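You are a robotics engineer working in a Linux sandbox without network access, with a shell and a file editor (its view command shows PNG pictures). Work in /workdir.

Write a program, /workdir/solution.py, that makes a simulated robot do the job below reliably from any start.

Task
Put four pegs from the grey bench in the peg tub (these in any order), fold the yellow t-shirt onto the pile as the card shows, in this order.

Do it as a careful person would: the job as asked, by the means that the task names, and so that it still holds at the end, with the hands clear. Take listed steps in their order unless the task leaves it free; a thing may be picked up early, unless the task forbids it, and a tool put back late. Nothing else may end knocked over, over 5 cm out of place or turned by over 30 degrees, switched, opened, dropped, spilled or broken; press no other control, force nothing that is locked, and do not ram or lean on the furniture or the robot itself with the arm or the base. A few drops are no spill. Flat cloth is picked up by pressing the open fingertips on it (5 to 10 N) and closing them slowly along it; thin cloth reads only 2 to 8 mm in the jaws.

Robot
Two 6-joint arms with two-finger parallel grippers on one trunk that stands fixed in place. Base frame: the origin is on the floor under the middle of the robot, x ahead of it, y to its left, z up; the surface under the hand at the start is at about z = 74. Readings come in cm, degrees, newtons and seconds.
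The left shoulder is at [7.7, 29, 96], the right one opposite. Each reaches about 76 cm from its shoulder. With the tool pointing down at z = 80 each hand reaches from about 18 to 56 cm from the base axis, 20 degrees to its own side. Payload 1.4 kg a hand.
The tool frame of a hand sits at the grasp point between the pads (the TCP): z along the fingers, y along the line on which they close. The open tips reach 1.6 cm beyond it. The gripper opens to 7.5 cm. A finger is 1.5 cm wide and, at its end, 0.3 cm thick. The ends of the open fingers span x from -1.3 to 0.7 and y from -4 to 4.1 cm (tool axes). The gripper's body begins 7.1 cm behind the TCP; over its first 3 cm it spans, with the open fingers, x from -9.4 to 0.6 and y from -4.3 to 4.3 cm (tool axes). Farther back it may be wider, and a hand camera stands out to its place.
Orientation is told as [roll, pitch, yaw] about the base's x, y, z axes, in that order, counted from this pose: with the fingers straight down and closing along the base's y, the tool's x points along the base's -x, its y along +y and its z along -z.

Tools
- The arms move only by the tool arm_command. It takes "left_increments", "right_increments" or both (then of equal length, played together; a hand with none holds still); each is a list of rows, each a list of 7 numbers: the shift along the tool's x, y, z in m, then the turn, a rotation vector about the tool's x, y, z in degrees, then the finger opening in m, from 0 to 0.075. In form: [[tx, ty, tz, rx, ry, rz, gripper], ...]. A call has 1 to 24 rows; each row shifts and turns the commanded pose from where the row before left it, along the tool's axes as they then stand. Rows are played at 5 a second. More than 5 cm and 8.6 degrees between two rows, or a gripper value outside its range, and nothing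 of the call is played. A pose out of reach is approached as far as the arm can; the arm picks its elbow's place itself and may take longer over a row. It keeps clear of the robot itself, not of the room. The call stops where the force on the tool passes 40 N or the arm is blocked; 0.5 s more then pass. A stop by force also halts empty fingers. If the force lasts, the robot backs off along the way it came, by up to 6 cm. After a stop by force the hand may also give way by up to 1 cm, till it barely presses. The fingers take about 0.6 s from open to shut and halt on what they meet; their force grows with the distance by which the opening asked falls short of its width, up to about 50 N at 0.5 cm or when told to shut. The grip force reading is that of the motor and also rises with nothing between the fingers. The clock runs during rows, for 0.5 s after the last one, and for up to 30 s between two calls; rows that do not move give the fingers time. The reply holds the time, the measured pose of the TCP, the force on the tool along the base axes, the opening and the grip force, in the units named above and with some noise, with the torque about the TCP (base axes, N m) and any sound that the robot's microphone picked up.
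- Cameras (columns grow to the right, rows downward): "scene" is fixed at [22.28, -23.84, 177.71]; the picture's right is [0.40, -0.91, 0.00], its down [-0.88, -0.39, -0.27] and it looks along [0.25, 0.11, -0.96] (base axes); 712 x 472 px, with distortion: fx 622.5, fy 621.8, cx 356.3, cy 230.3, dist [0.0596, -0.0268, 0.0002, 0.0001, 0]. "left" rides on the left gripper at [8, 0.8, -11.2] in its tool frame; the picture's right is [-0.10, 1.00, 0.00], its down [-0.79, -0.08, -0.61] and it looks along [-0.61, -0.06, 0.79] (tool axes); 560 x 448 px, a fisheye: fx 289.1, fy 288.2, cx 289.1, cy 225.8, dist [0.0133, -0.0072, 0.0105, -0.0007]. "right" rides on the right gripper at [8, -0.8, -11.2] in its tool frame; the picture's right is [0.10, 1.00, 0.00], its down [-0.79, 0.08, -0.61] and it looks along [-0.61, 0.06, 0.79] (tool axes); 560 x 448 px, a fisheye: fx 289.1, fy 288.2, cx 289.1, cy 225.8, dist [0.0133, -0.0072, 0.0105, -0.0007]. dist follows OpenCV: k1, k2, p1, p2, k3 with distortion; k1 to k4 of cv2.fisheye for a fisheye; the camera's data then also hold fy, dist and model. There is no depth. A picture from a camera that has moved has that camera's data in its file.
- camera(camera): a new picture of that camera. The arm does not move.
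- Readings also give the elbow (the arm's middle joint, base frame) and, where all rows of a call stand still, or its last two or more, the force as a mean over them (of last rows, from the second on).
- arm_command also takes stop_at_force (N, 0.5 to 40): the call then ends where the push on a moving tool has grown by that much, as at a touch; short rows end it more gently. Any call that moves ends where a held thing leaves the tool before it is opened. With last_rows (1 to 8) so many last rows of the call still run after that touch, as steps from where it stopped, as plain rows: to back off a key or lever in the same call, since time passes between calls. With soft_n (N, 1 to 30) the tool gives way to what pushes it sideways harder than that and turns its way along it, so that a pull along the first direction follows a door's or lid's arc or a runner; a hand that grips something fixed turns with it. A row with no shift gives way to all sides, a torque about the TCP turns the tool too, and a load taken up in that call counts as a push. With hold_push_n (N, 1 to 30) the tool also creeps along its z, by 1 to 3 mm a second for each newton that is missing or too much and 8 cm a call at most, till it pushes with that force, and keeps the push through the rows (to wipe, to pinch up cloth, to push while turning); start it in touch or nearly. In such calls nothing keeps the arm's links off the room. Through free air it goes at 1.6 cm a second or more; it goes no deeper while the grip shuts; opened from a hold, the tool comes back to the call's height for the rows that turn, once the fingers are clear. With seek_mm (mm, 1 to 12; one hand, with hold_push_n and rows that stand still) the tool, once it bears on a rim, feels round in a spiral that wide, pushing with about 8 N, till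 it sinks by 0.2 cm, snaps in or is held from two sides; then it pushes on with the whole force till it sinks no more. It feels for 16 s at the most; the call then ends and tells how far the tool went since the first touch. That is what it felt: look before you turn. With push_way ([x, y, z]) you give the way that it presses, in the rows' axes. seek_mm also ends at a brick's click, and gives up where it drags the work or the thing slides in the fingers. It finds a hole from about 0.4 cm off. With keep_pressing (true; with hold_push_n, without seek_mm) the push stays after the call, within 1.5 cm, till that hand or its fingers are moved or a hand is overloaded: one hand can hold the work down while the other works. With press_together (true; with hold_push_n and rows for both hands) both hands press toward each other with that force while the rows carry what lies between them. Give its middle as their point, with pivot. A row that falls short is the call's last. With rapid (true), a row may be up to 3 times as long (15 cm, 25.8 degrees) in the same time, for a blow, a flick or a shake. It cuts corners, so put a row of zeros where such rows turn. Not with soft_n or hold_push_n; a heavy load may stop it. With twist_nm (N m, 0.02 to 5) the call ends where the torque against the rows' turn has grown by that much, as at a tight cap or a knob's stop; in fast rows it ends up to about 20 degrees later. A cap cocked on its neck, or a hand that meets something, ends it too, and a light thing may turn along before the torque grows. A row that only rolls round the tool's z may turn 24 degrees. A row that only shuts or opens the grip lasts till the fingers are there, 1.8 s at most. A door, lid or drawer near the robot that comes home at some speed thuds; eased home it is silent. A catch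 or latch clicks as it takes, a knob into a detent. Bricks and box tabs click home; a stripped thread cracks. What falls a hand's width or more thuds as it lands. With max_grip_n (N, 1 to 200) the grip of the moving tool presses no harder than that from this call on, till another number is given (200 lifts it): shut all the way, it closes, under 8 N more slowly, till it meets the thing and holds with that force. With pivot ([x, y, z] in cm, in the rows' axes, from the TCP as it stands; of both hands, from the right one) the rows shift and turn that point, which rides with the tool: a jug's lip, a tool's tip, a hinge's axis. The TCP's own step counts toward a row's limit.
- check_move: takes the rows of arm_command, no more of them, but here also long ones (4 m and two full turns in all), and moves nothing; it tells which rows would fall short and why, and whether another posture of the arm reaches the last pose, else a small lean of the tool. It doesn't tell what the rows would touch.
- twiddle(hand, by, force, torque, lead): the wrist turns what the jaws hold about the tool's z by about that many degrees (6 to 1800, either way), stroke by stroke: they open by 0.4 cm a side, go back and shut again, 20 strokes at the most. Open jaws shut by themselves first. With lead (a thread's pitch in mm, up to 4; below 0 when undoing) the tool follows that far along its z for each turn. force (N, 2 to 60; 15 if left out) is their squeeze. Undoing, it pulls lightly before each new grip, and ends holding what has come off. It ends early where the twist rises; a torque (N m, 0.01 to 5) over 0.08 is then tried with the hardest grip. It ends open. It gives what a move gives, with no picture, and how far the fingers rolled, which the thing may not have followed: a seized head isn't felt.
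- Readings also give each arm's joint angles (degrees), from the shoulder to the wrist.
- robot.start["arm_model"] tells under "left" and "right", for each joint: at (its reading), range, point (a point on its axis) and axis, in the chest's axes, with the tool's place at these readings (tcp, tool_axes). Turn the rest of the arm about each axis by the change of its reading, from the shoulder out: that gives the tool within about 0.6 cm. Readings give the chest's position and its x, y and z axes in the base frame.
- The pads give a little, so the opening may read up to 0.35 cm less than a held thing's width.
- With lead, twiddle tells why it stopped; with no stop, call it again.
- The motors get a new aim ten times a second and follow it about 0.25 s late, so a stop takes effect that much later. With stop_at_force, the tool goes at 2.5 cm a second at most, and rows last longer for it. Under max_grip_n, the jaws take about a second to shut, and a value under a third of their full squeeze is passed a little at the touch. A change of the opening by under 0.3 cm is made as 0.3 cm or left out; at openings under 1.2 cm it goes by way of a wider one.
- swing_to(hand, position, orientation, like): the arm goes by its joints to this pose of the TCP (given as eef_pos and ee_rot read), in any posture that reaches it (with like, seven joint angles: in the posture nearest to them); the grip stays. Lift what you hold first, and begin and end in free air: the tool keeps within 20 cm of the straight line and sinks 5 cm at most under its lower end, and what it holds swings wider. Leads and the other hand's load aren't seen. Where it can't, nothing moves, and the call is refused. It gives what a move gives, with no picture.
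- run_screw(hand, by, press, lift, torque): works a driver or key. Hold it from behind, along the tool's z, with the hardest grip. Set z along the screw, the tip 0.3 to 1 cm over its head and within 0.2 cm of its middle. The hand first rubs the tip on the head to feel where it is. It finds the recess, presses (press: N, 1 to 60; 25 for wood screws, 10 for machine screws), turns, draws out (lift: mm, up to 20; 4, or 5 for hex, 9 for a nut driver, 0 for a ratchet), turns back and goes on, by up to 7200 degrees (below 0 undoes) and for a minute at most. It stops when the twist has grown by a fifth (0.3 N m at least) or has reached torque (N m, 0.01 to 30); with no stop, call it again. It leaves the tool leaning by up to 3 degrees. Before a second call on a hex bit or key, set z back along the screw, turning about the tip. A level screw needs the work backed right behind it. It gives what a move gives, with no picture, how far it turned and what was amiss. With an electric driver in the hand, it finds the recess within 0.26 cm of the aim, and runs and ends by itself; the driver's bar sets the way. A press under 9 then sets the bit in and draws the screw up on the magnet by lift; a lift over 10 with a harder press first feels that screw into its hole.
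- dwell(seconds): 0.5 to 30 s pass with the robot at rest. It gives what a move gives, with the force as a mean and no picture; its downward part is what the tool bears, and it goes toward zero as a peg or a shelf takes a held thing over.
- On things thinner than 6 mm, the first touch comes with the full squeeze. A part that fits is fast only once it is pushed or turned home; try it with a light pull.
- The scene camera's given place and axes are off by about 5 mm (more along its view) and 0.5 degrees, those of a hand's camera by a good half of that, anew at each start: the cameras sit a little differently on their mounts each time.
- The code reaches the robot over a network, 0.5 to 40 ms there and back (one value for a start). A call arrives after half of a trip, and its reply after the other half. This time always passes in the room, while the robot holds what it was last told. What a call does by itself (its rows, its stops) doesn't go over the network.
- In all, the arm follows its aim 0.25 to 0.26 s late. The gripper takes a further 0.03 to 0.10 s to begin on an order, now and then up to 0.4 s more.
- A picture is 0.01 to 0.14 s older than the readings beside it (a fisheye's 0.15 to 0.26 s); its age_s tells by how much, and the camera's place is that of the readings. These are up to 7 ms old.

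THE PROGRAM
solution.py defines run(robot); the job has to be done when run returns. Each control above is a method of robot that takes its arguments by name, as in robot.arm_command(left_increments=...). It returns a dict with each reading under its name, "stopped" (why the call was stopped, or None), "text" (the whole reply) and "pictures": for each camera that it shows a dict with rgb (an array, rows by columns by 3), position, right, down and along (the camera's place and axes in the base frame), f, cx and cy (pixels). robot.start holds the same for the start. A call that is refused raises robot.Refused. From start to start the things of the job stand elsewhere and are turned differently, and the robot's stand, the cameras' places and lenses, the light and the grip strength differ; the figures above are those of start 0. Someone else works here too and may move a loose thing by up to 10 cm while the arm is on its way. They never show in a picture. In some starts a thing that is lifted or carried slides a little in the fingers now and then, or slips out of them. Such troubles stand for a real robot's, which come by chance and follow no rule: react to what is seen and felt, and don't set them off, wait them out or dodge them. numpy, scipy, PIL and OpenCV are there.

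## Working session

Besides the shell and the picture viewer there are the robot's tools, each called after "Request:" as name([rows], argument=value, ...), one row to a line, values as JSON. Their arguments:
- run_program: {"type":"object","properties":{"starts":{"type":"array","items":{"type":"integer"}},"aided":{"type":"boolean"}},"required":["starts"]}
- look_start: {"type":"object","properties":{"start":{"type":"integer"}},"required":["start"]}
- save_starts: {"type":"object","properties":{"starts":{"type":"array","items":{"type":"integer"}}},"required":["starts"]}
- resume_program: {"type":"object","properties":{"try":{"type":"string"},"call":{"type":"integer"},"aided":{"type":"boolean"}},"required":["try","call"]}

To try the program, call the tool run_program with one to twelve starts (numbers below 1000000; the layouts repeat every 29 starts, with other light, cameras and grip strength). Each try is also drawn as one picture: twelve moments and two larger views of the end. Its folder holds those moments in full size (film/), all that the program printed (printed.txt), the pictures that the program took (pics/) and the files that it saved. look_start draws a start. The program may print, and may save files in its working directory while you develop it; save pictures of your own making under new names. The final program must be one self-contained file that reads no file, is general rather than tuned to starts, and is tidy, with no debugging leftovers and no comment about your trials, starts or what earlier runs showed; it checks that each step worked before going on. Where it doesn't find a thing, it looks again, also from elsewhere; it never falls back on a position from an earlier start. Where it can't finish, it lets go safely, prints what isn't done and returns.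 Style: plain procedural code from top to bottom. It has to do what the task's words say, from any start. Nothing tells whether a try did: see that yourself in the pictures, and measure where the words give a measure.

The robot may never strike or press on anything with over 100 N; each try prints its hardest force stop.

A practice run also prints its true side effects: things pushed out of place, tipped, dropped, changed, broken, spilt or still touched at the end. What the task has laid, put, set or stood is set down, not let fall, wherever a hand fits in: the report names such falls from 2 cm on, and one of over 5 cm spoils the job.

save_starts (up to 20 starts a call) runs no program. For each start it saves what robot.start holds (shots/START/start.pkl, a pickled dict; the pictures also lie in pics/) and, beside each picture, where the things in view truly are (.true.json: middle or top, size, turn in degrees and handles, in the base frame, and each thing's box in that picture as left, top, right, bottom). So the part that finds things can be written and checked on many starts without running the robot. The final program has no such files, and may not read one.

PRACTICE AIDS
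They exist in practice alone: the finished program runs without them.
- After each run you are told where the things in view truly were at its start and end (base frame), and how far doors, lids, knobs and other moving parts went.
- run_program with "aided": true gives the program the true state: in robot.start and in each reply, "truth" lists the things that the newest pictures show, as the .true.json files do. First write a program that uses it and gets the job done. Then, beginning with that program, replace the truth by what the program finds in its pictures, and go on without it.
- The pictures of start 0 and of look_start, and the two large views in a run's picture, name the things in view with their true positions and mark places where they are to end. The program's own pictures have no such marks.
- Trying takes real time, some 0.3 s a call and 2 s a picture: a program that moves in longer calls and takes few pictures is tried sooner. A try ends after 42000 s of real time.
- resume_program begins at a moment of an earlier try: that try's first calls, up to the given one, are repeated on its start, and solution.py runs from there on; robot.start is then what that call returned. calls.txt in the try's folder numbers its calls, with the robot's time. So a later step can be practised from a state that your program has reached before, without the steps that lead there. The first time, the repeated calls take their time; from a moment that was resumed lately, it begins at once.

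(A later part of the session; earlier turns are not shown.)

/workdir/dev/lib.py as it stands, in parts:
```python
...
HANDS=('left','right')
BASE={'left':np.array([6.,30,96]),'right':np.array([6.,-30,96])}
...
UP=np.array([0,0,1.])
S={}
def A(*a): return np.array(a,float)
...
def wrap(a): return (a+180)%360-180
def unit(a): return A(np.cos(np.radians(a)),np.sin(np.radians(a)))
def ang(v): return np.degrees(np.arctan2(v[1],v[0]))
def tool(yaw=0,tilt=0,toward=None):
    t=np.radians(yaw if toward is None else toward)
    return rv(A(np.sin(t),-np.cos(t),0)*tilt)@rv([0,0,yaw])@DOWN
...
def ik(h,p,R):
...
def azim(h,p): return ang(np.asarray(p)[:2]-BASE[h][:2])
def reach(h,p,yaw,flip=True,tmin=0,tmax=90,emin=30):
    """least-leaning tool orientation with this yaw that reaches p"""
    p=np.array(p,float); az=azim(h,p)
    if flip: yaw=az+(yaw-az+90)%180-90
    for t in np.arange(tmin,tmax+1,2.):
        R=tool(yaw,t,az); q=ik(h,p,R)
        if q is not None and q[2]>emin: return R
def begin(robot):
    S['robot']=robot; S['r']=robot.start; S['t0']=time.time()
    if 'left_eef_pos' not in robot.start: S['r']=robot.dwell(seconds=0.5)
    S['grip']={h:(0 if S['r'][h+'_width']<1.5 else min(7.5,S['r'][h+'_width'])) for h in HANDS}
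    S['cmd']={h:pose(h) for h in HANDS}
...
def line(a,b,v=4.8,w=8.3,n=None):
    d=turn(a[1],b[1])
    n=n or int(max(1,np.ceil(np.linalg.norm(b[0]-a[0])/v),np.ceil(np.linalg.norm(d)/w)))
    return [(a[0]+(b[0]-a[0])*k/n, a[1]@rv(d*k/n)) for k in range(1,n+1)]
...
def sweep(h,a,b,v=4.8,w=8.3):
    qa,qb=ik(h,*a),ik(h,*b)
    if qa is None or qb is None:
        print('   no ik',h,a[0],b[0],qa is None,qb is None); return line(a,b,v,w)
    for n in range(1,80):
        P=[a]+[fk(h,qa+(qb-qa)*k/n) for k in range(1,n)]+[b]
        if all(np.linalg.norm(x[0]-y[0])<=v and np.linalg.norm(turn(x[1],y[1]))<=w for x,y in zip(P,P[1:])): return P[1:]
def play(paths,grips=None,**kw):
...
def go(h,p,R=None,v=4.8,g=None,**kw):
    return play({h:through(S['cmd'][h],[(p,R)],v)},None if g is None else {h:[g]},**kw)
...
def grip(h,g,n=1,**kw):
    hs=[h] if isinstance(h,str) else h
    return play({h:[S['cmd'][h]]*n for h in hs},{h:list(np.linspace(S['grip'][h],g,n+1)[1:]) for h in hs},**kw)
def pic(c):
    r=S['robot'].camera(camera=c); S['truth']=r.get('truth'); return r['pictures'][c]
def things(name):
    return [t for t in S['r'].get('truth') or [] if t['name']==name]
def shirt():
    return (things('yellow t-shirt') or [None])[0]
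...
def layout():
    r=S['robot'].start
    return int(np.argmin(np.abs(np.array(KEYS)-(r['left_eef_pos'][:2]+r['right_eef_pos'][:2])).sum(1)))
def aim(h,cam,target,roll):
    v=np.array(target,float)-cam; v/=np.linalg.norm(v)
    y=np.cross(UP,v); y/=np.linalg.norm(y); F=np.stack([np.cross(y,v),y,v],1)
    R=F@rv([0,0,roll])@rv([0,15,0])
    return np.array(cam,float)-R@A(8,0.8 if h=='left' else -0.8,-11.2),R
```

View /workdir/tmp/lay0.png

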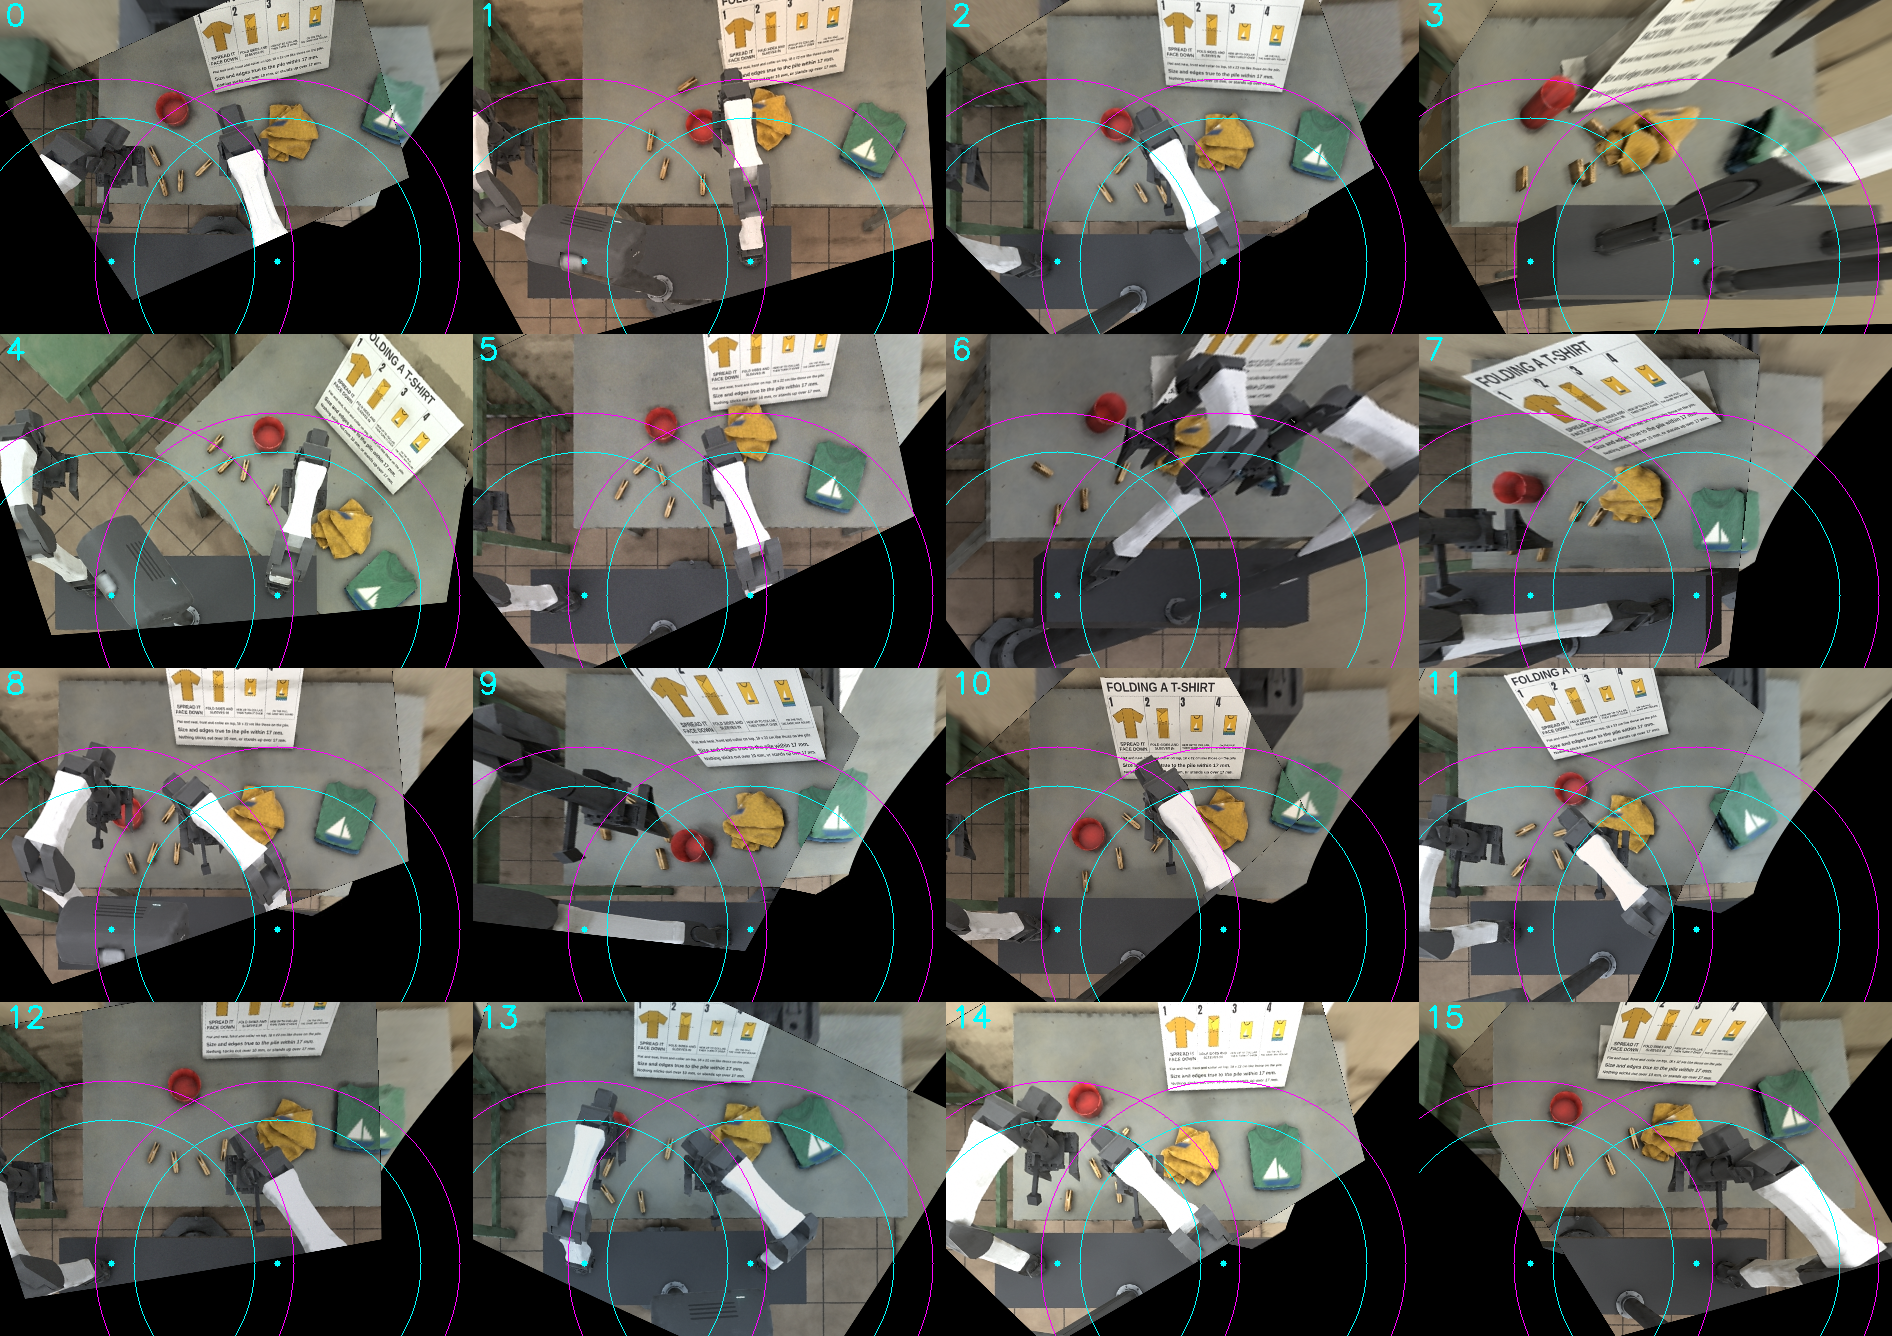

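```bash
cd /workdir
cat > dev/lib2.py <<'E'
import pickle
def log(*a):
    with open('log.txt','a') as f: print(*a,file=f)
def note(tag):
    r=S['r']; t=shirt() or {}
    log(f"{tag:8s} t={r['time']:.0f}/{time.time()-S['t0']:.0f}",*[f"{h[0]}{np.round(r[h+'_eef_pos'],1).tolist()} F{np.round(r[h+'_wrist_force']).astype(int).tolist()} w{r[h+'_width']}".replace(', ',',') for h in HANDS],'|',str([t.get('own_corners'),t.get('neck')]).replace(' ',''),t.get('top_z'),t.get('lies_open'))
def project(p,P):
    d=np.asarray(P,float)-p['position']; x=d@p['right']; y=d@p['down']; z=d@p['along']; k=p['dist']
    if p['model']=='fisheye':
        r=np.hypot(x,y)+1e-9; t=np.arctan2(r,z); t2=t*t
        s=t*(1+t2*(k[0]+t2*(k[1]+t2*(k[2]+t2*k[3]))))/r; u,v=x*s,y*s; ok=t<1.1
    else:
        ok=z>1; z=np.where(ok,z,1); a,b=x/z,y/z; r2=a*a+b*b; ok&=r2<1.2
        s=1+r2*(k[0]+r2*(k[1]+r2*k[4])); u=a*s+2*k[2]*a*b+k[3]*(r2+2*a*a); v=b*s+k[2]*(r2+2*b*b)+2*k[3]*a*b
    return np.stack([np.where(ok,p['cx']+p['f']*u,-1e4),np.where(ok,p['cy']+p['fy']*v,-1e4)],-1)
RES=0.2
GX,GY=np.meshgrid(np.arange(90,0,-RES),np.arange(50,-80,-RES),indexing='ij')
def ortho(p,z=74.5):
    uv=project(p,np.stack([GX,GY,np.full_like(GX,z)],-1)).astype(np.float32)
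    return cv2.remap(p['rgb'],uv[...,0],uv[...,1],cv2.INTER_LINEAR)
def yellow(im):
    n=np.log(cv2.GaussianBlur(im,(0,0),1).astype(np.float32)+3)
    m=((n[...,1]-n[...,2]>0.55)&(n[...,0]>n[...,1])).astype(np.uint8)
    m=cv2.morphologyEx(m,cv2.MORPH_OPEN,np.ones((3,3)))
    c=max(cv2.findContours(m,cv2.RETR_EXTERNAL,cv2.CHAIN_APPROX_NONE)[0],key=cv2.contourArea)
    m[:]=0; cv2.drawContours(m,[c],0,1,-1); return m>0
def lean(h,p,yaw,tmin=0):
    """orientation nearest to this yaw, leaning least"""
    p=np.array(p,float); az=azim(h,p); d=wrap(yaw-az)
    for k in (1,0.75,0.5,0.25,0):
        for t in np.arange(tmin,111,2.):
            R=tool(az+np.clip(d,-112,112)*k,t,az); q=ik(h,p,R)
            if q is not None and q[2]>24: return R
    log('unreachable',h,p); return tool(az,70,az)
def flat(h,xy,yaw,z=75.6):
    """level-fingered orientation for a pinch, closing across this yaw where reach allows"""
    az=azim(h,xy); d=(yaw-az+90)%180-90; best=None
    for e in np.arange(-110,111,10.):
        y=az+d+e
        if abs(y-az)>112: continue
        for t in sorted(np.arange(-30,39,2.),key=abs):
            R=tool(y,t); q=ik(h,A(*xy,z),R); q2=ik(h,A(*xy,z+4),R)
            if q is not None and q2 is not None and q[2]>22:
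                c=abs(e)+abs(t)
                if best is None or c<best[0]: best=(c,R,y)
                break
    return best
def lowest(P):
    pts=A([0,0,1.6],[0,4,1.6],[0,-4,1.6],[10,2,-10],[10,-2,-10],[-9.4,4.3,-7.1],[-9.4,-4.3,-7.1],[-4,6,-12],[-4,-6,-12])
    return min((p+pts@R.T)[:,2].min() for p,R in P)
def hop(to,g=None):
    paths={}
    for h,b in to.items():
        a=S['cmd'][h]; b=(np.array(b[0],float),b[1])
        for up in (0,4,8,14,20):
            a2=(a[0]+UP*max(0,min(up,80+up-a[0][2])),a[1]); b2=(b[0]+UP*max(0,min(up,80+up-b[0][2])),b[1])
            if ik(h,*a2) is None: a2=(a2[0],lean(h,a2[0],ang(-a[1][:2,0])))
            if ik(h,*b2) is None: b2=(b2[0],lean(h,b2[0],ang(-b[1][:2,0])))
            mid=sweep(h,a2,b2)
            if lowest([a2]+mid)>81: break
        paths[h]=(line(a,a2) if a2[0][2]>a[0][2] else [])+mid+(line(b2,b) if b2[0][2]>b[0][2] else [])
    return play(paths,g and {h:[g[h]] for h in g})
def track(ways,v=4.8,g=None,**kw):
    """ways: hand -> list of poses of equal length, played in step"""
    paths={h:[] for h in ways}; last={h:S['cmd'][h] for h in ways}
    for k in range(len(next(iter(ways.values())))):
        n=max(len(line(last[h],ways[h][k],v)) for h in ways)
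        for h in ways: paths[h]+=line(last[h],ways[h][k],n=n); last[h]=ways[h][k]
    return play(paths,g,**kw)
def touchz(R): return 74+1.6*-R[2,2]+max(0.7*-R[2,0],1.3*R[2,0]*0.5)
def pinch(spots,g=4.0,dz=-0.1):
    """spots: hand -> (xy, yaw)"""
    F={h:flat(h,xy,yaw) for h,(xy,yaw) in spots.items()}
    hop({h:(A(*spots[h][0],79.5),F[h][1]) for h in spots},{h:g for h in spots})
    for h in spots: pic(h)
    track({h:[(A(*spots[h][0],touchz(F[h][1])+dz),F[h][1])] for h in spots},v=2); note('down')
    grip(list(spots),0); note('shut')
    return {h:F[h][2] for h in spots}
def release(hs,g=3.5):
    grip(hs,g)
    track({h:[(S['cmd'][h][0]+UP*6,S['cmd'][h][1])] for h in hs})
PARK={'left':(A(24,55,100),tool(55,10)),'right':(A(24,-55,100),tool(-55,10))}
def look(tag):
    hop(PARK); p=pic('scene'); S['r']=dict(S['r'],truth=S['truth']); note(tag)
    im=ortho(p); S['n']=S.get('n',0)+1; cv2.imwrite(f"top{S['n']:02d}_{tag}.png",im[...,::-1])
    try: m=yellow(im)
    except ValueError: return None
    S['pts']=np.stack([GX[m],GY[m]],1); return S['pts']
def pegs_truth():
    pegs=things('peg'); tub=np.array(things('peg tub')[0]['centre'][:2])
    for k,pg in enumerate(pegs):
        c=np.array(pg['centre'][:2])
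        h=min(HANDS,key=lambda h:max(np.linalg.norm(c-BASE[h][:2]),np.linalg.norm(tub-BASE[h][:2])))
        R=reach(h,[*c,80],pg['yaw'])
        hop({h:(A(*c,80),R),HANDS[h=='left']:PARK[HANDS[h=='left']]},{h:4})
        go(h,[*c,76.2-1.6*(1+R[2,2])]); grip(h,0)
        az=azim(h,tub); t=tub+unit(az+90)*(1.1 if k%2 else -1.1); Rt=reach(h,[*t,84],az)
        hop({h:(A(*t,84),Rt)})
        go(h,[*t,77.5+(1.6 if k>1 else 0)-1.6*(1+Rt[2,2])]); grip(h,2.6); go(h,[*t,84])
def lay1(h,T,E,yaw,top=131):
    p=S['cmd'][h][0]; T=np.array(T,float); E=np.array(E,float)
    W=[A(*(p[:2]+(T-p[:2])*k*k),p[2]+(top-p[2])*k) for k in (0.2,0.4,0.6,0.8,1)]
    W+=[A(*(T+(E-T)*k),top+(77.5-top)*min(1,k*1.05)) for k in (0.2,0.4,0.6,0.8,1)]
    track({h:[(w,lean(h,w,azim(h,w) if k else yaw)) for k,w in enumerate(W)]}); note('laid')
    release([h])
def stretch(c,z,d,dmax,yaws,step=1.5):
    def ways(d): return {h:[(A(c[0],c[1]+s*d/2,z),lean(h,A(c[0],c[1]+s*d/2,z),yaws[h]))] for h,s in zip(HANDS,(1,-1))}
    ps={h:S['cmd'][h] for h in HANDS}; W=ways(d)
    mid={h:A(*(ps[h][0][:2]*0.8+W[h][0][0][:2]*0.2),(z+76)/2) for h in HANDS}
    track({h:[(mid[h],lean(h,mid[h],yaws[h]))]+W[h] for h in HANDS}); note('hung')
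    while d+step<=dmax:
        d+=step; track(ways(d)); f=S['r']['right_wrist_force'][1]-S['r']['left_wrist_force'][1]; note(f'd{d:.0f} {f:.0f}')
        if f>16: break
    return d
def lay2(c,z,d,xend,yaws):
    W={h:[A(c[0]+(xend-c[0])*k,c[1]+s*(d/2-0.8),z+(76.8-z)*min(1,k*1.05)) for k in (0.25,0.5,0.75,1)] for h,s in zip(HANDS,(1,-1))}
    track({h:[(w,lean(h,w,yaws[h])) for w in W[h]] for h in HANDS}); note('laid2'); release(HANDS)
def tip(P,away,inset=2.0):
    q=P[np.argmax(np.linalg.norm(P-away,axis=1))]
    u=q-P[np.linalg.norm(P-q,axis=1)<4].mean(0); u/=np.linalg.norm(u)
    return q-u*inset,ang(u)
E
cat > dev/e4.py <<'E'
def run(robot):
    begin(robot); L=layout(); V=[14,8,13,26,25,18,24,10,12,15,0,2].index(L); log('layout',L,'variant',V)
    pegs_truth()
    P=look('heap'); c=P.mean(0)
    q=P[np.argmax(P@unit(V*30.))]; u=(q-c)/np.linalg.norm(q-c)
    spot=(q-u*2.5,ang(u))
    x0=40; T=A(x0,12); E=A(x0,-40)
    for k in range(3):
        yaw=pinch({'right':spot})['right']
        if S['r']['right_width']<0.05: release(['right']); yaw=pinch({'right':spot},5,-0.4)['right']
        lay1('right',T,E,yaw)
        P=look('one'); spot=tip(P,E)
    a=spot; b=tip(P,a[0]); d=np.linalg.norm(a[0]-b[0]); log('d',d)
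    pinch({'left':a,'right':b}); yaws={'left':0,'right':0}
    c=A(58,-12); d=stretch(c,112,d-2,d+8,yaws); pic('scene')
    lay2(c,112,d,28,yaws); look('diag')
    hop({'right':aim('right',A(30,-15,118),A(42,-12,74),180)}) if False else None
    oc=np.array(shirt()['own_corners'])[:,:2]; mid=oc.mean(0)
    pair=oc[:2] if V%2 else oc[2:]
    pair=sorted(pair,key=lambda p:-p[1]); P=S['pts']; sp={}
    for h,q in zip(HANDS,pair):
        u=q-P[np.linalg.norm(P-q,axis=1)<5].mean(0); u=u/np.linalg.norm(u) if np.linalg.norm(u)>0.6 else (q-mid)/np.linalg.norm(q-mid)
        sp[h]=(q-u*2,ang(u))
    if any(flat(h,*sp[h]) is None for h in sp) or np.linalg.norm(pair[0]-pair[1])<12: log('no pair'); return
    pinch(sp); d0=16 if V%2 else 36
    c=A(60,-10); z=122 if V%2 else 114; d=stretch(c,z,d0,d0+20,yaws,2); pic('scene')
    lay2(c,z,d,26,yaws); look('flat')
E
cat > dev/mk.sh <<'E'
#!/bin/bash
cd /workdir; cat dev/lib.py dev/lib2.py dev/$1.py > solution.py; python3 -c "import ast;ast.parse(open('solution.py').read())"; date
E
dev/mk.sh e4; mkdir -p tmp/f; cd tmp/f; rm -f *; python3 ../../dev/fake.py 14 8 13 2>&1 | sort | uniq -c | sort -rn | head; grep -c . log.txt; grep unreach log.txt | head
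```

```text
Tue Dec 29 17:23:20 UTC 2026
      1 TypeError: 'NoneType' object is not subscriptable
      1 Traceback (most recent call last):
      1   File "/workdir/tmp/f/../../dev/fake.py", line 30, in <module>
      1   File "/workdir/solution.py", line 250, in run
      1   File "/workdir/solution.py", line 189, in pinch
      1     ~~~~~^^^^^^^^^^^^^^^^^^^^^^
      1     pinch({'left':a,'right':b}); yaws={'left':0,'right':0}
      1     hop({h:(A(*spots[h][0],79.5),F[h][1]) for h in spots},{h:g for h in spots})
      1     for i in sys.argv[1:]: sol.run(Fake(int(i)))
      1                            ~~~~~~~^^^^^^^^^^^^^^
83
```

```bash
cd /workdir && python3 - <<'E'
s=open('dev/lib2.py').read()
s=s.replace("    F={h:flat(h,xy,yaw) for h,(xy,yaw) in spots.items()}\n","    for h in spots:\n        while flat(h,*spots[h]) is None: log('pull in'); spots[h]=(spots[h][0]-unit(azim(h,spots[h][0]))*2,spots[h][1])\n    F={h:flat(h,xy,yaw) for h,(xy,yaw) in spots.items()}\n")
open('dev/lib2.py','w').write(s)
s=open('dev/e4.py').read()
s=s.replace("if any(flat(h,*sp[h]) is None for h in sp) or np.linalg.norm(pair[0]-pair[1])<12:","if np.linalg.norm(pair[0]-pair[1])<8:")
open('dev/e4.py','w').write(s)
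E
dev/mk.sh e4; cd tmp/f; rm -f *; time python3 ../../dev/fake.py 14 8 13 26 2>&1 | sort | uniq -c | sort -rn | head; grep -c . log.txt; grep unreach log.txt | head
```

```text
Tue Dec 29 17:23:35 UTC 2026
      1 /workdir/solution.py:260: RuntimeWarning: Mean of empty slice.
      1 
numpy/_core/_methods.py:136: RuntimeWarning: invalid value encountered in divide
      1   u=q-P[np.linalg.norm(P-q,axis=1)<5].mean(0); u=u/np.linalg.norm(u) if np.linalg.norm(u)>0.6 else (q-mid)/np.linalg.norm(q-mid)
      1   ret = um.true_divide(
146
real	0m3.879s
user	0m3.535s
sys	0m0.249s
```

Request:
run_program(starts=[14,8,13,26,25,18,24,10,12,15,0,2], aided=true)

```text
start 14: the program ran to its end; ended at 164 s after 98 calls; force stops 0; side effects: none; picture: runs/008_start14/film.png
truly, at the start (base frame, cm): peg middle [31.4, 6.5, 74.8], turned 8.0 degrees; peg tub middle [63.2, 17.6, 76.3], turned 102.0 degrees; peg middle [28.4, 24.5, 74.8], turned -6.0 degrees; peg middle [39.8, 14.8, 74.8], turned 27.0 degrees; peg middle [51.0, 5.5, 74.8], turned 142.0 degrees; yellow t-shirt middle [44.6, -19.5, 76.2], its own corners (two of the hem, then the upper outer ends) [[39.7, -22.2, 74.3], [44.9, -18.9, 74.2], [48.3, -25.4, 74.1], [39.3, -8.4, 74.2]], the middle of its top edge [48.9, -15.7, 74.2], 22% lying open
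truly, at the end (base frame, cm): peg middle [63.5, 19.0, 75.2], turned -13.0 degrees; peg tub middle [63.2, 17.7, 76.3], turned 102.0 degrees; peg middle [62.9, 17.2, 75.2], turned -10.0 degrees; peg middle [65.0, 19.0, 78.1], turned 168.0 degrees; peg middle [25.3, 18.7, 74.8], turned 23.0 degrees; yellow t-shirt middle [31.2, -16.6, 74.5], its own corners (two of the hem, then the upper outer ends) [[52.9, -26.2, 74.2], [45.4, 5.6, 74.7], [21.3, 0.3, 69.9], [26.6, -40.5, 74.1]], the middle of its top edge [31.0, -19.5, 74.4], 66% lying open; folded green t-shirt middle [44.3, -50.9, 77.1], turned -80.0 degrees; folded blue t-shirt middle [44.3, -50.0, 75.0], turned -88.0 degrees

start 8: the program ran to its end; ended at 152 s after 101 calls; force stops 0; side effects: none; picture: runs/008_start8/film.png
truly, at the start (base frame, cm): peg middle [33.7, 15.3, 74.8], turned -19.0 degrees; peg tub middle [47.2, 23.9, 76.3], turned -98.0 degrees; peg middle [29.9, 22.8, 74.8], turned 20.0 degrees; peg middle [33.5, 6.6, 74.8], turned -5.0 degrees; peg middle [48.0, 9.2, 74.8], turned 145.0 degrees; yellow t-shirt middle [47.5, -21.9, 76.2], its own corners (two of the hem, then the upper outer ends) [[42.7, -24.7, 74.3], [47.8, -21.3, 74.2], [51.3, -27.7, 74.1], [42.0, -10.9, 74.2]], the middle of its top edge [51.7, -18.0, 74.2], 22% lying open
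truly, at the end (base frame, cm): peg middle [47.0, 22.7, 75.2], turned -10.0 degrees; peg tub middle [47.2, 23.9, 76.3], turned -98.0 degrees; peg middle [47.2, 25.1, 75.2], turned -7.0 degrees; peg middle [47.7, 26.2, 76.7], turned 172.0 degrees; peg middle [40.3, 4.9, 74.8], turned -5.0 degrees; yellow t-shirt middle [38.1, -17.7, 76.1], its own corners (two of the hem, then the upper outer ends) [[39.6, -17.0, 79.2], [46.7, -18.7, 74.6], [45.5, -1.9, 74.1], [28.6, -29.8, 74.1]], the middle of its top edge [42.4, -26.2, 74.7], 29% lying open; folded green t-shirt middle [47.2, -53.3, 77.1], turned -104.0 degrees; folded blue t-shirt middle [46.7, -54.0, 75.0], turned -108.0 degrees

start 13: the program ran to its end; ended at 163 s after 98 calls; force stops 0; side effects: none; picture: runs/008_start13/film.png
truly, at the start (base frame, cm): peg middle [46.2, 0.8, 74.8], turned -13.0 degrees; peg tub middle [53.1, 20.1, 76.3], turned 59.0 degrees; peg middle [40.1, 22.5, 74.8], turned -23.0 degrees; peg middle [30.3, 22.8, 74.8], turned 35.0 degrees; peg middle [27.4, 10.7, 74.8], turned 9.0 degrees; yellow t-shirt middle [52.1, -25.2, 76.2], its own corners (two of the hem, then the upper outer ends) [[47.5, -28.4, 74.3], [52.3, -24.5, 74.2], [56.4, -30.7, 74.1], [45.7, -14.7, 74.1]], the middle of its top edge [55.9, -20.9, 74.2], 22% lying open
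truly, at the end (base frame, cm): peg middle [53.0, 18.7, 75.2], turned -11.0 degrees; peg tub middle [53.1, 20.1, 76.3], turned 59.0 degrees; peg middle [53.1, 21.4, 75.2], turned -13.0 degrees; peg middle [53.2, 21.3, 76.8], turned -14.0 degrees; peg middle [32.7, 16.2, 74.8], turned 36.0 degrees; yellow t-shirt middle [33.3, -3.4, 74.7], its own corners (two of the hem, then the upper outer ends) [[50.3, -21.8, 74.2], [56.9, 7.5, 74.5], [27.4, 15.6, 75.1], [18.1, -19.2, 71.6]], the middle of its top edge [29.4, 0.2, 75.7], 70% lying open; folded green t-shirt middle [50.9, -49.0, 77.1], turned -61.0 degrees; folded blue t-shirt middle [53.8, -52.0, 75.0], turned -61.0 degrees

start 26: the program ran to its end; ended at 164 s after 101 calls; force stops 0; side effects: wash tee on the floor; picture: runs/008_start26/film.png
truly, at the start (base frame, cm): peg middle [38.5, 22.7, 74.8], turned -11.0 degrees; peg tub middle [60.9, 6.8, 76.3], turned 119.0 degrees; peg middle [38.0, 17.4, 74.8], turned 2.0 degrees; peg middle [50.1, 25.7, 74.8], turned 71.0 degrees; peg middle [47.3, 14.7, 74.8], turned -35.0 degrees; yellow t-shirt middle [58.2, -25.7, 76.2], its own corners (two of the hem, then the upper outer ends) [[52.7, -26.5, 74.3], [58.7, -25.3, 74.2], [59.6, -32.6, 74.1], [57.2, -13.5, 74.2]], the middle of its top edge [63.6, -23.7, 74.2], 22% lying open
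truly, at the end (base frame, cm): peg middle [60.1, 4.8, 75.2], turned -17.0 degrees; peg tub middle [60.9, 6.8, 76.3], turned 119.0 degrees; peg middle [61.5, 8.6, 75.2], turned -24.0 degrees; peg middle [61.1, 6.5, 75.2], turned -21.0 degrees; peg middle [61.8, 8.3, 76.8], turned -29.0 degrees; yellow t-shirt middle [32.8, -14.5, 1.1], its own corners (two of the hem, then the upper outer ends) [[37.6, -40.6, 0.9], [38.7, -22.7, 3.2], [36.2, 4.2, 0.2], [22.7, -21.2, 0.1]], the middle of its top edge [25.1, -0.9, 2.7], 44% lying open; folded green t-shirt middle [52.7, -58.9, 77.1], turned -100.0 degrees; folded blue t-shirt middle [52.3, -60.2, 75.0], turned -103.0 degrees
solution.py:260: RuntimeWarning: Mean of empty slice.
  u=q-P[np.linalg.norm(P-q,axis=1)<5].mean(0); u=u/np.linalg.norm(u) if np.linalg.norm(u)>0.6 else (q-mid)/np.linalg.norm(q-mid)
  ret = um.true_divide(

start 25: the program ran to its end; ended at 154 s after 91 calls; force stops 0; side effects: none; picture: runs/008_start25/film.png
truly, at the start (base frame, cm): peg middle [39.3, 17.2, 74.8], turned -3.0 degrees; peg tub middle [64.1, 15.0, 76.3], turned -42.0 degrees; peg middle [44.5, 1.8, 74.8], turned 16.0 degrees; peg middle [34.0, 27.6, 74.8], turned -4.0 degrees; peg middle [45.6, 11.1, 74.8], turned 21.0 degrees; yellow t-shirt middle [51.1, -14.3, 76.2], its own corners (two of the hem, then the upper outer ends) [[47.1, -18.2, 74.3], [51.3, -13.6, 74.2], [56.2, -19.1, 74.1], [43.1, -4.9, 74.2]], the middle of its top edge [54.3, -9.5, 74.2], 22% lying open
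truly, at the end (base frame, cm): peg middle [64.9, 14.6, 75.2], turned -5.0 degrees; peg tub middle [64.1, 15.0, 76.3], turned -41.0 degrees; peg middle [64.2, 17.0, 75.2], turned -7.0 degrees; peg middle [64.5, 14.1, 76.8], turned -12.0 degrees; peg middle [64.7, 16.2, 76.8], turned -17.0 degrees; yellow t-shirt middle [35.0, -8.9, 73.6], its own corners (two of the hem, then the upper outer ends) [[44.2, -22.6, 74.2], [52.2, 2.0, 74.6], [27.5, 6.5, 74.7], [24.3, -30.1, 70.5]], the middle of its top edge [26.4, -6.8, 63.3], 56% lying open; folded green t-shirt middle [48.6, -50.0, 77.1], turned -70.0 degrees; folded blue t-shirt middle [48.8, -50.7, 75.0], turned -72.0 degrees

start 18: the program ran to its end; ended at 130 s after 78 calls; force stops 0; side effects: wash tee on the floor; picture: runs/008_start18/film.png
truly, at the start (base frame, cm): peg middle [42.9, 23.1, 74.8], turned 4.0 degrees; peg tub middle [58.9, 18.7, 76.3], turned 109.0 degrees; peg middle [38.2, 18.9, 74.8], turned -6.0 degrees; peg middle [37.5, 1.0, 74.8], turned 8.0 degrees; peg middle [47.2, 31.4, 74.8], turned 4.0 degrees; yellow t-shirt middle [56.8, -9.5, 76.2], its own corners (two of the hem, then the upper outer ends) [[52.8, -13.4, 74.3], [57.0, -8.8, 74.2], [62.0, -14.3, 74.1], [48.8, -0.1, 74.2]], the middle of its top edge [60.0, -4.7, 74.2], 22% lying open
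truly, at the end (base frame, cm): peg middle [58.9, 17.7, 75.2], turned -10.0 degrees; peg tub middle [58.9, 18.7, 76.3], turned 109.0 degrees; peg middle [59.6, 19.5, 75.2], turned -12.0 degrees; peg middle [59.5, 17.3, 76.8], turned 2.0 degrees; peg middle [59.6, 19.6, 76.8], turned -7.0 degrees; yellow t-shirt middle [30.7, -10.1, 1.9], its own corners (two of the hem, then the upper outer ends) [[23.1, -20.8, 0.2], [26.9, -23.9, 3.2], [33.6, 5.1, 1.1], [30.0, 1.2, 1.2]], the middle of its top edge [39.9, -1.5, 0.2], 28% lying open; folded green t-shirt middle [52.7, -54.6, 77.1], turned -94.0 degrees; folded blue t-shirt middle [52.5, -55.9, 75.0], turned -97.0 degrees
solution.py:260: RuntimeWarning: Mean of empty slice.
  u=q-P[np.linalg.norm(P-q,axis=1)<5].mean(0); u=u/np.linalg.norm(u) if np.linalg.norm(u)>0.6 else (q-mid)/np.linalg.norm(q-mid)
  ret = um.true_divide(

start 24: the program ran to its end; ended at 156 s after 97 calls; force stops 0; side effects: none; picture: runs/008_start24/film.png
truly, at the start (base frame, cm): peg middle [44.4, 16.3, 74.8], turned -101.0 degrees; peg tub middle [56.3, 18.5, 76.3], turned -30.0 degrees; peg middle [40.5, 26.1, 74.8], turned -2.0 degrees; peg middle [42.6, 7.0, 74.8], turned -13.0 degrees; peg middle [37.3, 13.4, 74.8], turned -8.0 degrees; yellow t-shirt middle [56.8, -26.3, 76.2], its own corners (two of the hem, then the upper outer ends) [[52.1, -29.3, 74.3], [57.1, -25.7, 74.2], [60.9, -32.0, 74.1], [50.9, -15.5, 74.2]], the middle of its top edge [60.9, -22.2, 74.2], 22% lying open
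truly, at the end (base frame, cm): peg middle [56.2, 16.5, 75.2], turned -2.0 degrees; peg tub middle [56.3, 18.5, 76.3], turned -30.0 degrees; peg middle [57.0, 20.5, 75.2], turned -24.0 degrees; peg middle [55.5, 18.9, 75.9], turned -16.0 degrees; peg middle [56.5, 20.7, 76.8], turned -8.0 degrees; yellow t-shirt middle [34.5, -12.0, 74.8], its own corners (two of the hem, then the upper outer ends) [[53.1, -27.2, 75.1], [52.7, 3.9, 74.3], [25.8, 11.3, 72.7], [24.8, -32.6, 72.9]], the middle of its top edge [34.0, -10.7, 74.2], 63% lying open; folded green t-shirt middle [55.6, -52.4, 77.1], turned -117.0 degrees; folded blue t-shirt middle [55.0, -52.6, 75.0], turned -120.0 degrees

start 10: the program ran to its end; ended at 156 s after 101 calls; force stops 0; side effects: none; picture: runs/008_start10/film.png
truly, at the start (base frame, cm): peg middle [30.8, 7.2, 74.8], turned 9.0 degrees; peg tub middle [38.5, 17.3, 76.3], turned -110.0 degrees; peg middle [36.6, -6.5, 74.8], turned 145.0 degrees; peg middle [43.9, 3.1, 74.8], turned 51.0 degrees; peg middle [22.6, 19.2, 74.8], turned 5.0 degrees; yellow t-shirt middle [44.4, -28.5, 76.2], its own corners (two of the hem, then the upper outer ends) [[38.9, -29.8, 74.3], [44.9, -28.1, 74.2], [46.3, -35.3, 74.1], [42.4, -16.4, 74.2]], the middle of its top edge [49.6, -26.1, 74.2], 22% lying open; folding card middle [68.9, -14.3, 87.3], turned -90.0 degrees
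truly, at the end (base frame, cm): peg middle [37.7, 15.4, 75.2], turned -20.0 degrees; peg tub middle [38.5, 17.3, 76.3], turned -110.0 degrees; peg middle [38.9, 18.4, 75.2], turned 159.0 degrees; peg middle [38.4, 16.7, 76.4], turned -20.0 degrees; peg middle [39.0, 18.5, 76.8], turned -20.0 degrees; yellow t-shirt middle [31.5, -7.3, 75.5], its own corners (two of the hem, then the upper outer ends) [[35.2, -20.3, 75.0], [24.1, -28.8, 74.2], [44.1, -9.6, 74.1], [31.6, 6.2, 74.1]], the middle of its top edge [29.1, 5.9, 74.6], 33% lying open; folding card middle [68.9, -14.3, 87.3], turned -90.0 degrees; folded green t-shirt middle [52.3, -56.2, 77.1], turned -105.0 degrees; folded blue t-shirt middle [51.9, -57.1, 75.0], turned -108.0 degrees

start 12: the program ran to its end; ended at 171 s after 99 calls; force stops 0; side effects: peg was let fall 3 cm into its place; picture: runs/008_start12/film.png
truly, at the start (base frame, cm): peg middle [41.0, -2.9, 74.8], turned 29.0 degrees; peg tub middle [68.2, 3.5, 76.3], turned -162.0 degrees; peg middle [46.5, -10.3, 74.8], turned 172.0 degrees; peg middle [42.1, 7.0, 74.8], turned 8.0 degrees; peg middle [45.5, 14.6, 74.8], turned -25.0 degrees; yellow t-shirt middle [53.2, -33.0, 76.2], its own corners (two of the hem, then the upper outer ends) [[47.9, -34.6, 74.3], [53.7, -32.4, 74.2], [55.7, -39.5, 74.1], [50.3, -21.0, 74.2]], the middle of its top edge [58.2, -30.0, 74.2], 22% lying open
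truly, at the end (base frame, cm): peg middle [70.4, 1.5, 75.2], turned -9.0 degrees; peg tub middle [70.8, 3.5, 76.3], turned -165.0 degrees; peg middle [71.0, 3.2, 75.2], turned -8.0 degrees; peg middle [71.0, 5.4, 75.2], turned -8.0 degrees; peg middle [40.3, -0.6, 74.8], turned -171.0 degrees; yellow t-shirt middle [34.3, -6.4, 73.9], its own corners (two of the hem, then the upper outer ends) [[55.8, 4.0, 74.2], [50.2, -23.2, 74.9], [25.0, -23.2, 63.4], [26.0, 17.1, 75.1]], the middle of its top edge [31.7, -5.6, 75.3], 64% lying open; folded green t-shirt middle [57.6, -58.0, 77.1], turned -95.0 degrees; folded blue t-shirt middle [57.4, -59.3, 75.0], turned -98.0 degrees

start 15: the program ran to its end; ended at 139 s after 78 calls; force stops 0; side effects: none; picture: runs/008_start15/film.png
truly, at the start (base frame, cm): peg middle [41.6, 3.1, 74.8], turned 22.0 degrees; peg tub middle [60.8, 19.2, 76.3], turned 124.0 degrees; peg middle [43.6, 22.1, 74.8], turned -4.0 degrees; peg middle [51.1, -5.3, 74.8], turned -164.0 degrees; peg middle [44.8, 17.5, 74.8], turned 16.0 degrees; yellow t-shirt middle [53.5, -18.7, 76.2], its own corners (two of the hem, then the upper outer ends) [[49.2, -22.1, 74.3], [53.8, -18.0, 74.2], [58.2, -23.9, 74.1], [46.5, -8.6, 74.2]], the middle of its top edge [57.1, -14.1, 74.2], 22% lying open
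truly, at the end (base frame, cm): peg middle [60.6, 17.3, 75.2], turned -4.0 degrees; peg tub middle [60.7, 19.2, 76.3], turned 124.0 degrees; peg middle [61.4, 20.2, 75.2], turned -14.0 degrees; peg middle [60.4, 17.9, 76.8], turned 175.0 degrees; peg middle [61.2, 20.0, 76.8], turned -12.0 degrees; yellow t-shirt middle [44.9, 10.1, 75.9], its own corners (two of the hem, then the upper outer ends) [[59.1, 12.0, 74.2], [65.0, 12.1, 74.2], [42.7, 5.6, 74.1], [39.6, 7.2, 74.1]], the middle of its top edge [25.4, 8.6, 74.2], 37% lying open

start 0: the program ran to its end; ended at 146 s after 91 calls; force stops 0; side effects: none; picture: runs/008_start0/film.png
truly, at the start (base frame, cm): peg middle [39.5, -3.7, 74.8], turned -45.0 degrees; peg tub middle [59.6, 7.1, 76.3], turned 25.0 degrees; peg middle [34.8, 4.5, 74.8], turned -1.0 degrees; peg middle [43.5, 14.0, 74.8], turned 28.0 degrees; peg middle [33.0, 10.7, 74.8], turned 17.0 degrees; yellow t-shirt middle [53.1, -33.8, 76.2], its own corners (two of the hem, then the upper outer ends) [[49.2, -37.7, 74.3], [53.3, -33.1, 74.2], [58.3, -38.5, 74.1], [45.1, -24.5, 74.2]], the middle of its top edge [56.2, -29.0, 74.2], 22% lying open
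truly, at the end (base frame, cm): peg middle [59.8, 5.4, 75.2], turned -20.0 degrees; peg tub middle [60.0, 6.9, 76.3], turned 25.0 degrees; peg middle [60.4, 7.9, 75.2], turned -20.0 degrees; peg middle [59.3, 5.0, 76.8], turned -24.0 degrees; peg middle [60.4, 7.4, 76.8], turned -23.0 degrees; yellow t-shirt middle [33.0, -17.6, 74.7], its own corners (two of the hem, then the upper outer ends) [[50.8, -6.4, 75.1], [46.4, -31.7, 75.3], [31.6, -26.6, 74.1], [23.3, 0.8, 66.6]], the middle of its top edge [34.4, -14.1, 74.2], 47% lying open

start 2: the program ran to its end; ended at 182 s after 101 calls; force stops 7, the hardest at 64 N; side effects: wash peg is still touched; picture: runs/008_start2/film.png
truly, at the start (base frame, cm): peg middle [31.3, -7.6, 74.8], turned 25.0 degrees; peg tub middle [55.0, 8.1, 76.3], turned -20.0 degrees; peg middle [31.5, 12.8, 74.8], turned 35.0 degrees; peg middle [31.4, 0.2, 74.8], turned 31.0 degrees; peg middle [41.6, 7.3, 74.8], turned -37.0 degrees; yellow t-shirt middle [50.2, -29.7, 76.2], its own corners (two of the hem, then the upper outer ends) [[46.2, -33.6, 74.3], [50.4, -29.0, 74.2], [55.3, -34.5, 74.1], [42.3, -20.3, 74.2]], the middle of its top edge [53.4, -24.9, 74.2], 22% lying open
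truly, at the end (base frame, cm): peg middle [23.2, 49.2, 98.0], turned 54.0 degrees; peg tub middle [58.9, 5.7, 76.3], turned -47.0 degrees; peg middle [31.3, 13.5, 74.8], turned 22.0 degrees; peg middle [41.6, 7.3, 74.8], turned -36.0 degrees; yellow t-shirt middle [34.8, -27.5, 76.5], its own corners (two of the hem, then the upper outer ends) [[43.7, -26.0, 74.5], [42.9, -21.9, 75.7], [42.8, -27.6, 74.1], [42.6, -33.1, 74.1]], the middle of its top edge [35.9, -20.7, 76.2], 19% lying open; peg middle [30.8, -6.6, 74.8], turned 25.0 degrees; folded green t-shirt middle [49.1, -63.8, 77.1], turned -103.0 degrees; folded blue t-shirt middle [48.7, -64.8, 75.0], turned -106.0 degrees
   STOP stopped in row 2 (left hand): the force on the tool passed its limit at 45 N (the readings are from after the stop); the commanded pose is now the measured one
   STOP stopped in row 2 (left hand): the force on the tool passed its limit at 49 N (the readings are from after the stop); the commanded pose is now the measured one
   STOP stopped in row 1 (left hand): the force on the tool passed its limit at 40 N (the readings are from after the stop); the commanded pose is now the measured one
   STOP stopped in row 5 (left hand): the arm was blocked; the commanded pose is now the measured one
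   STOP stopped in row 5 (left hand): the force on the tool passed its limit at 40 N (the readings are from after the stop); the commanded pose is now the measured one
   STOP stopped in row 1 (left hand): the force on the tool passed its limit at 40 N (the readings are from after the stop); the commanded pose is now the measured one
   STOP stopped in row 2 (left hand): the force on the tool passed its limit at 64 N (the readings are from after the stop); the commanded pose is now the measured one
   STOP stopped in row 5 (left hand): the force on the tool passed its limit at 40 N (the readings are from after the stop); the commanded pose is now the measured one
```

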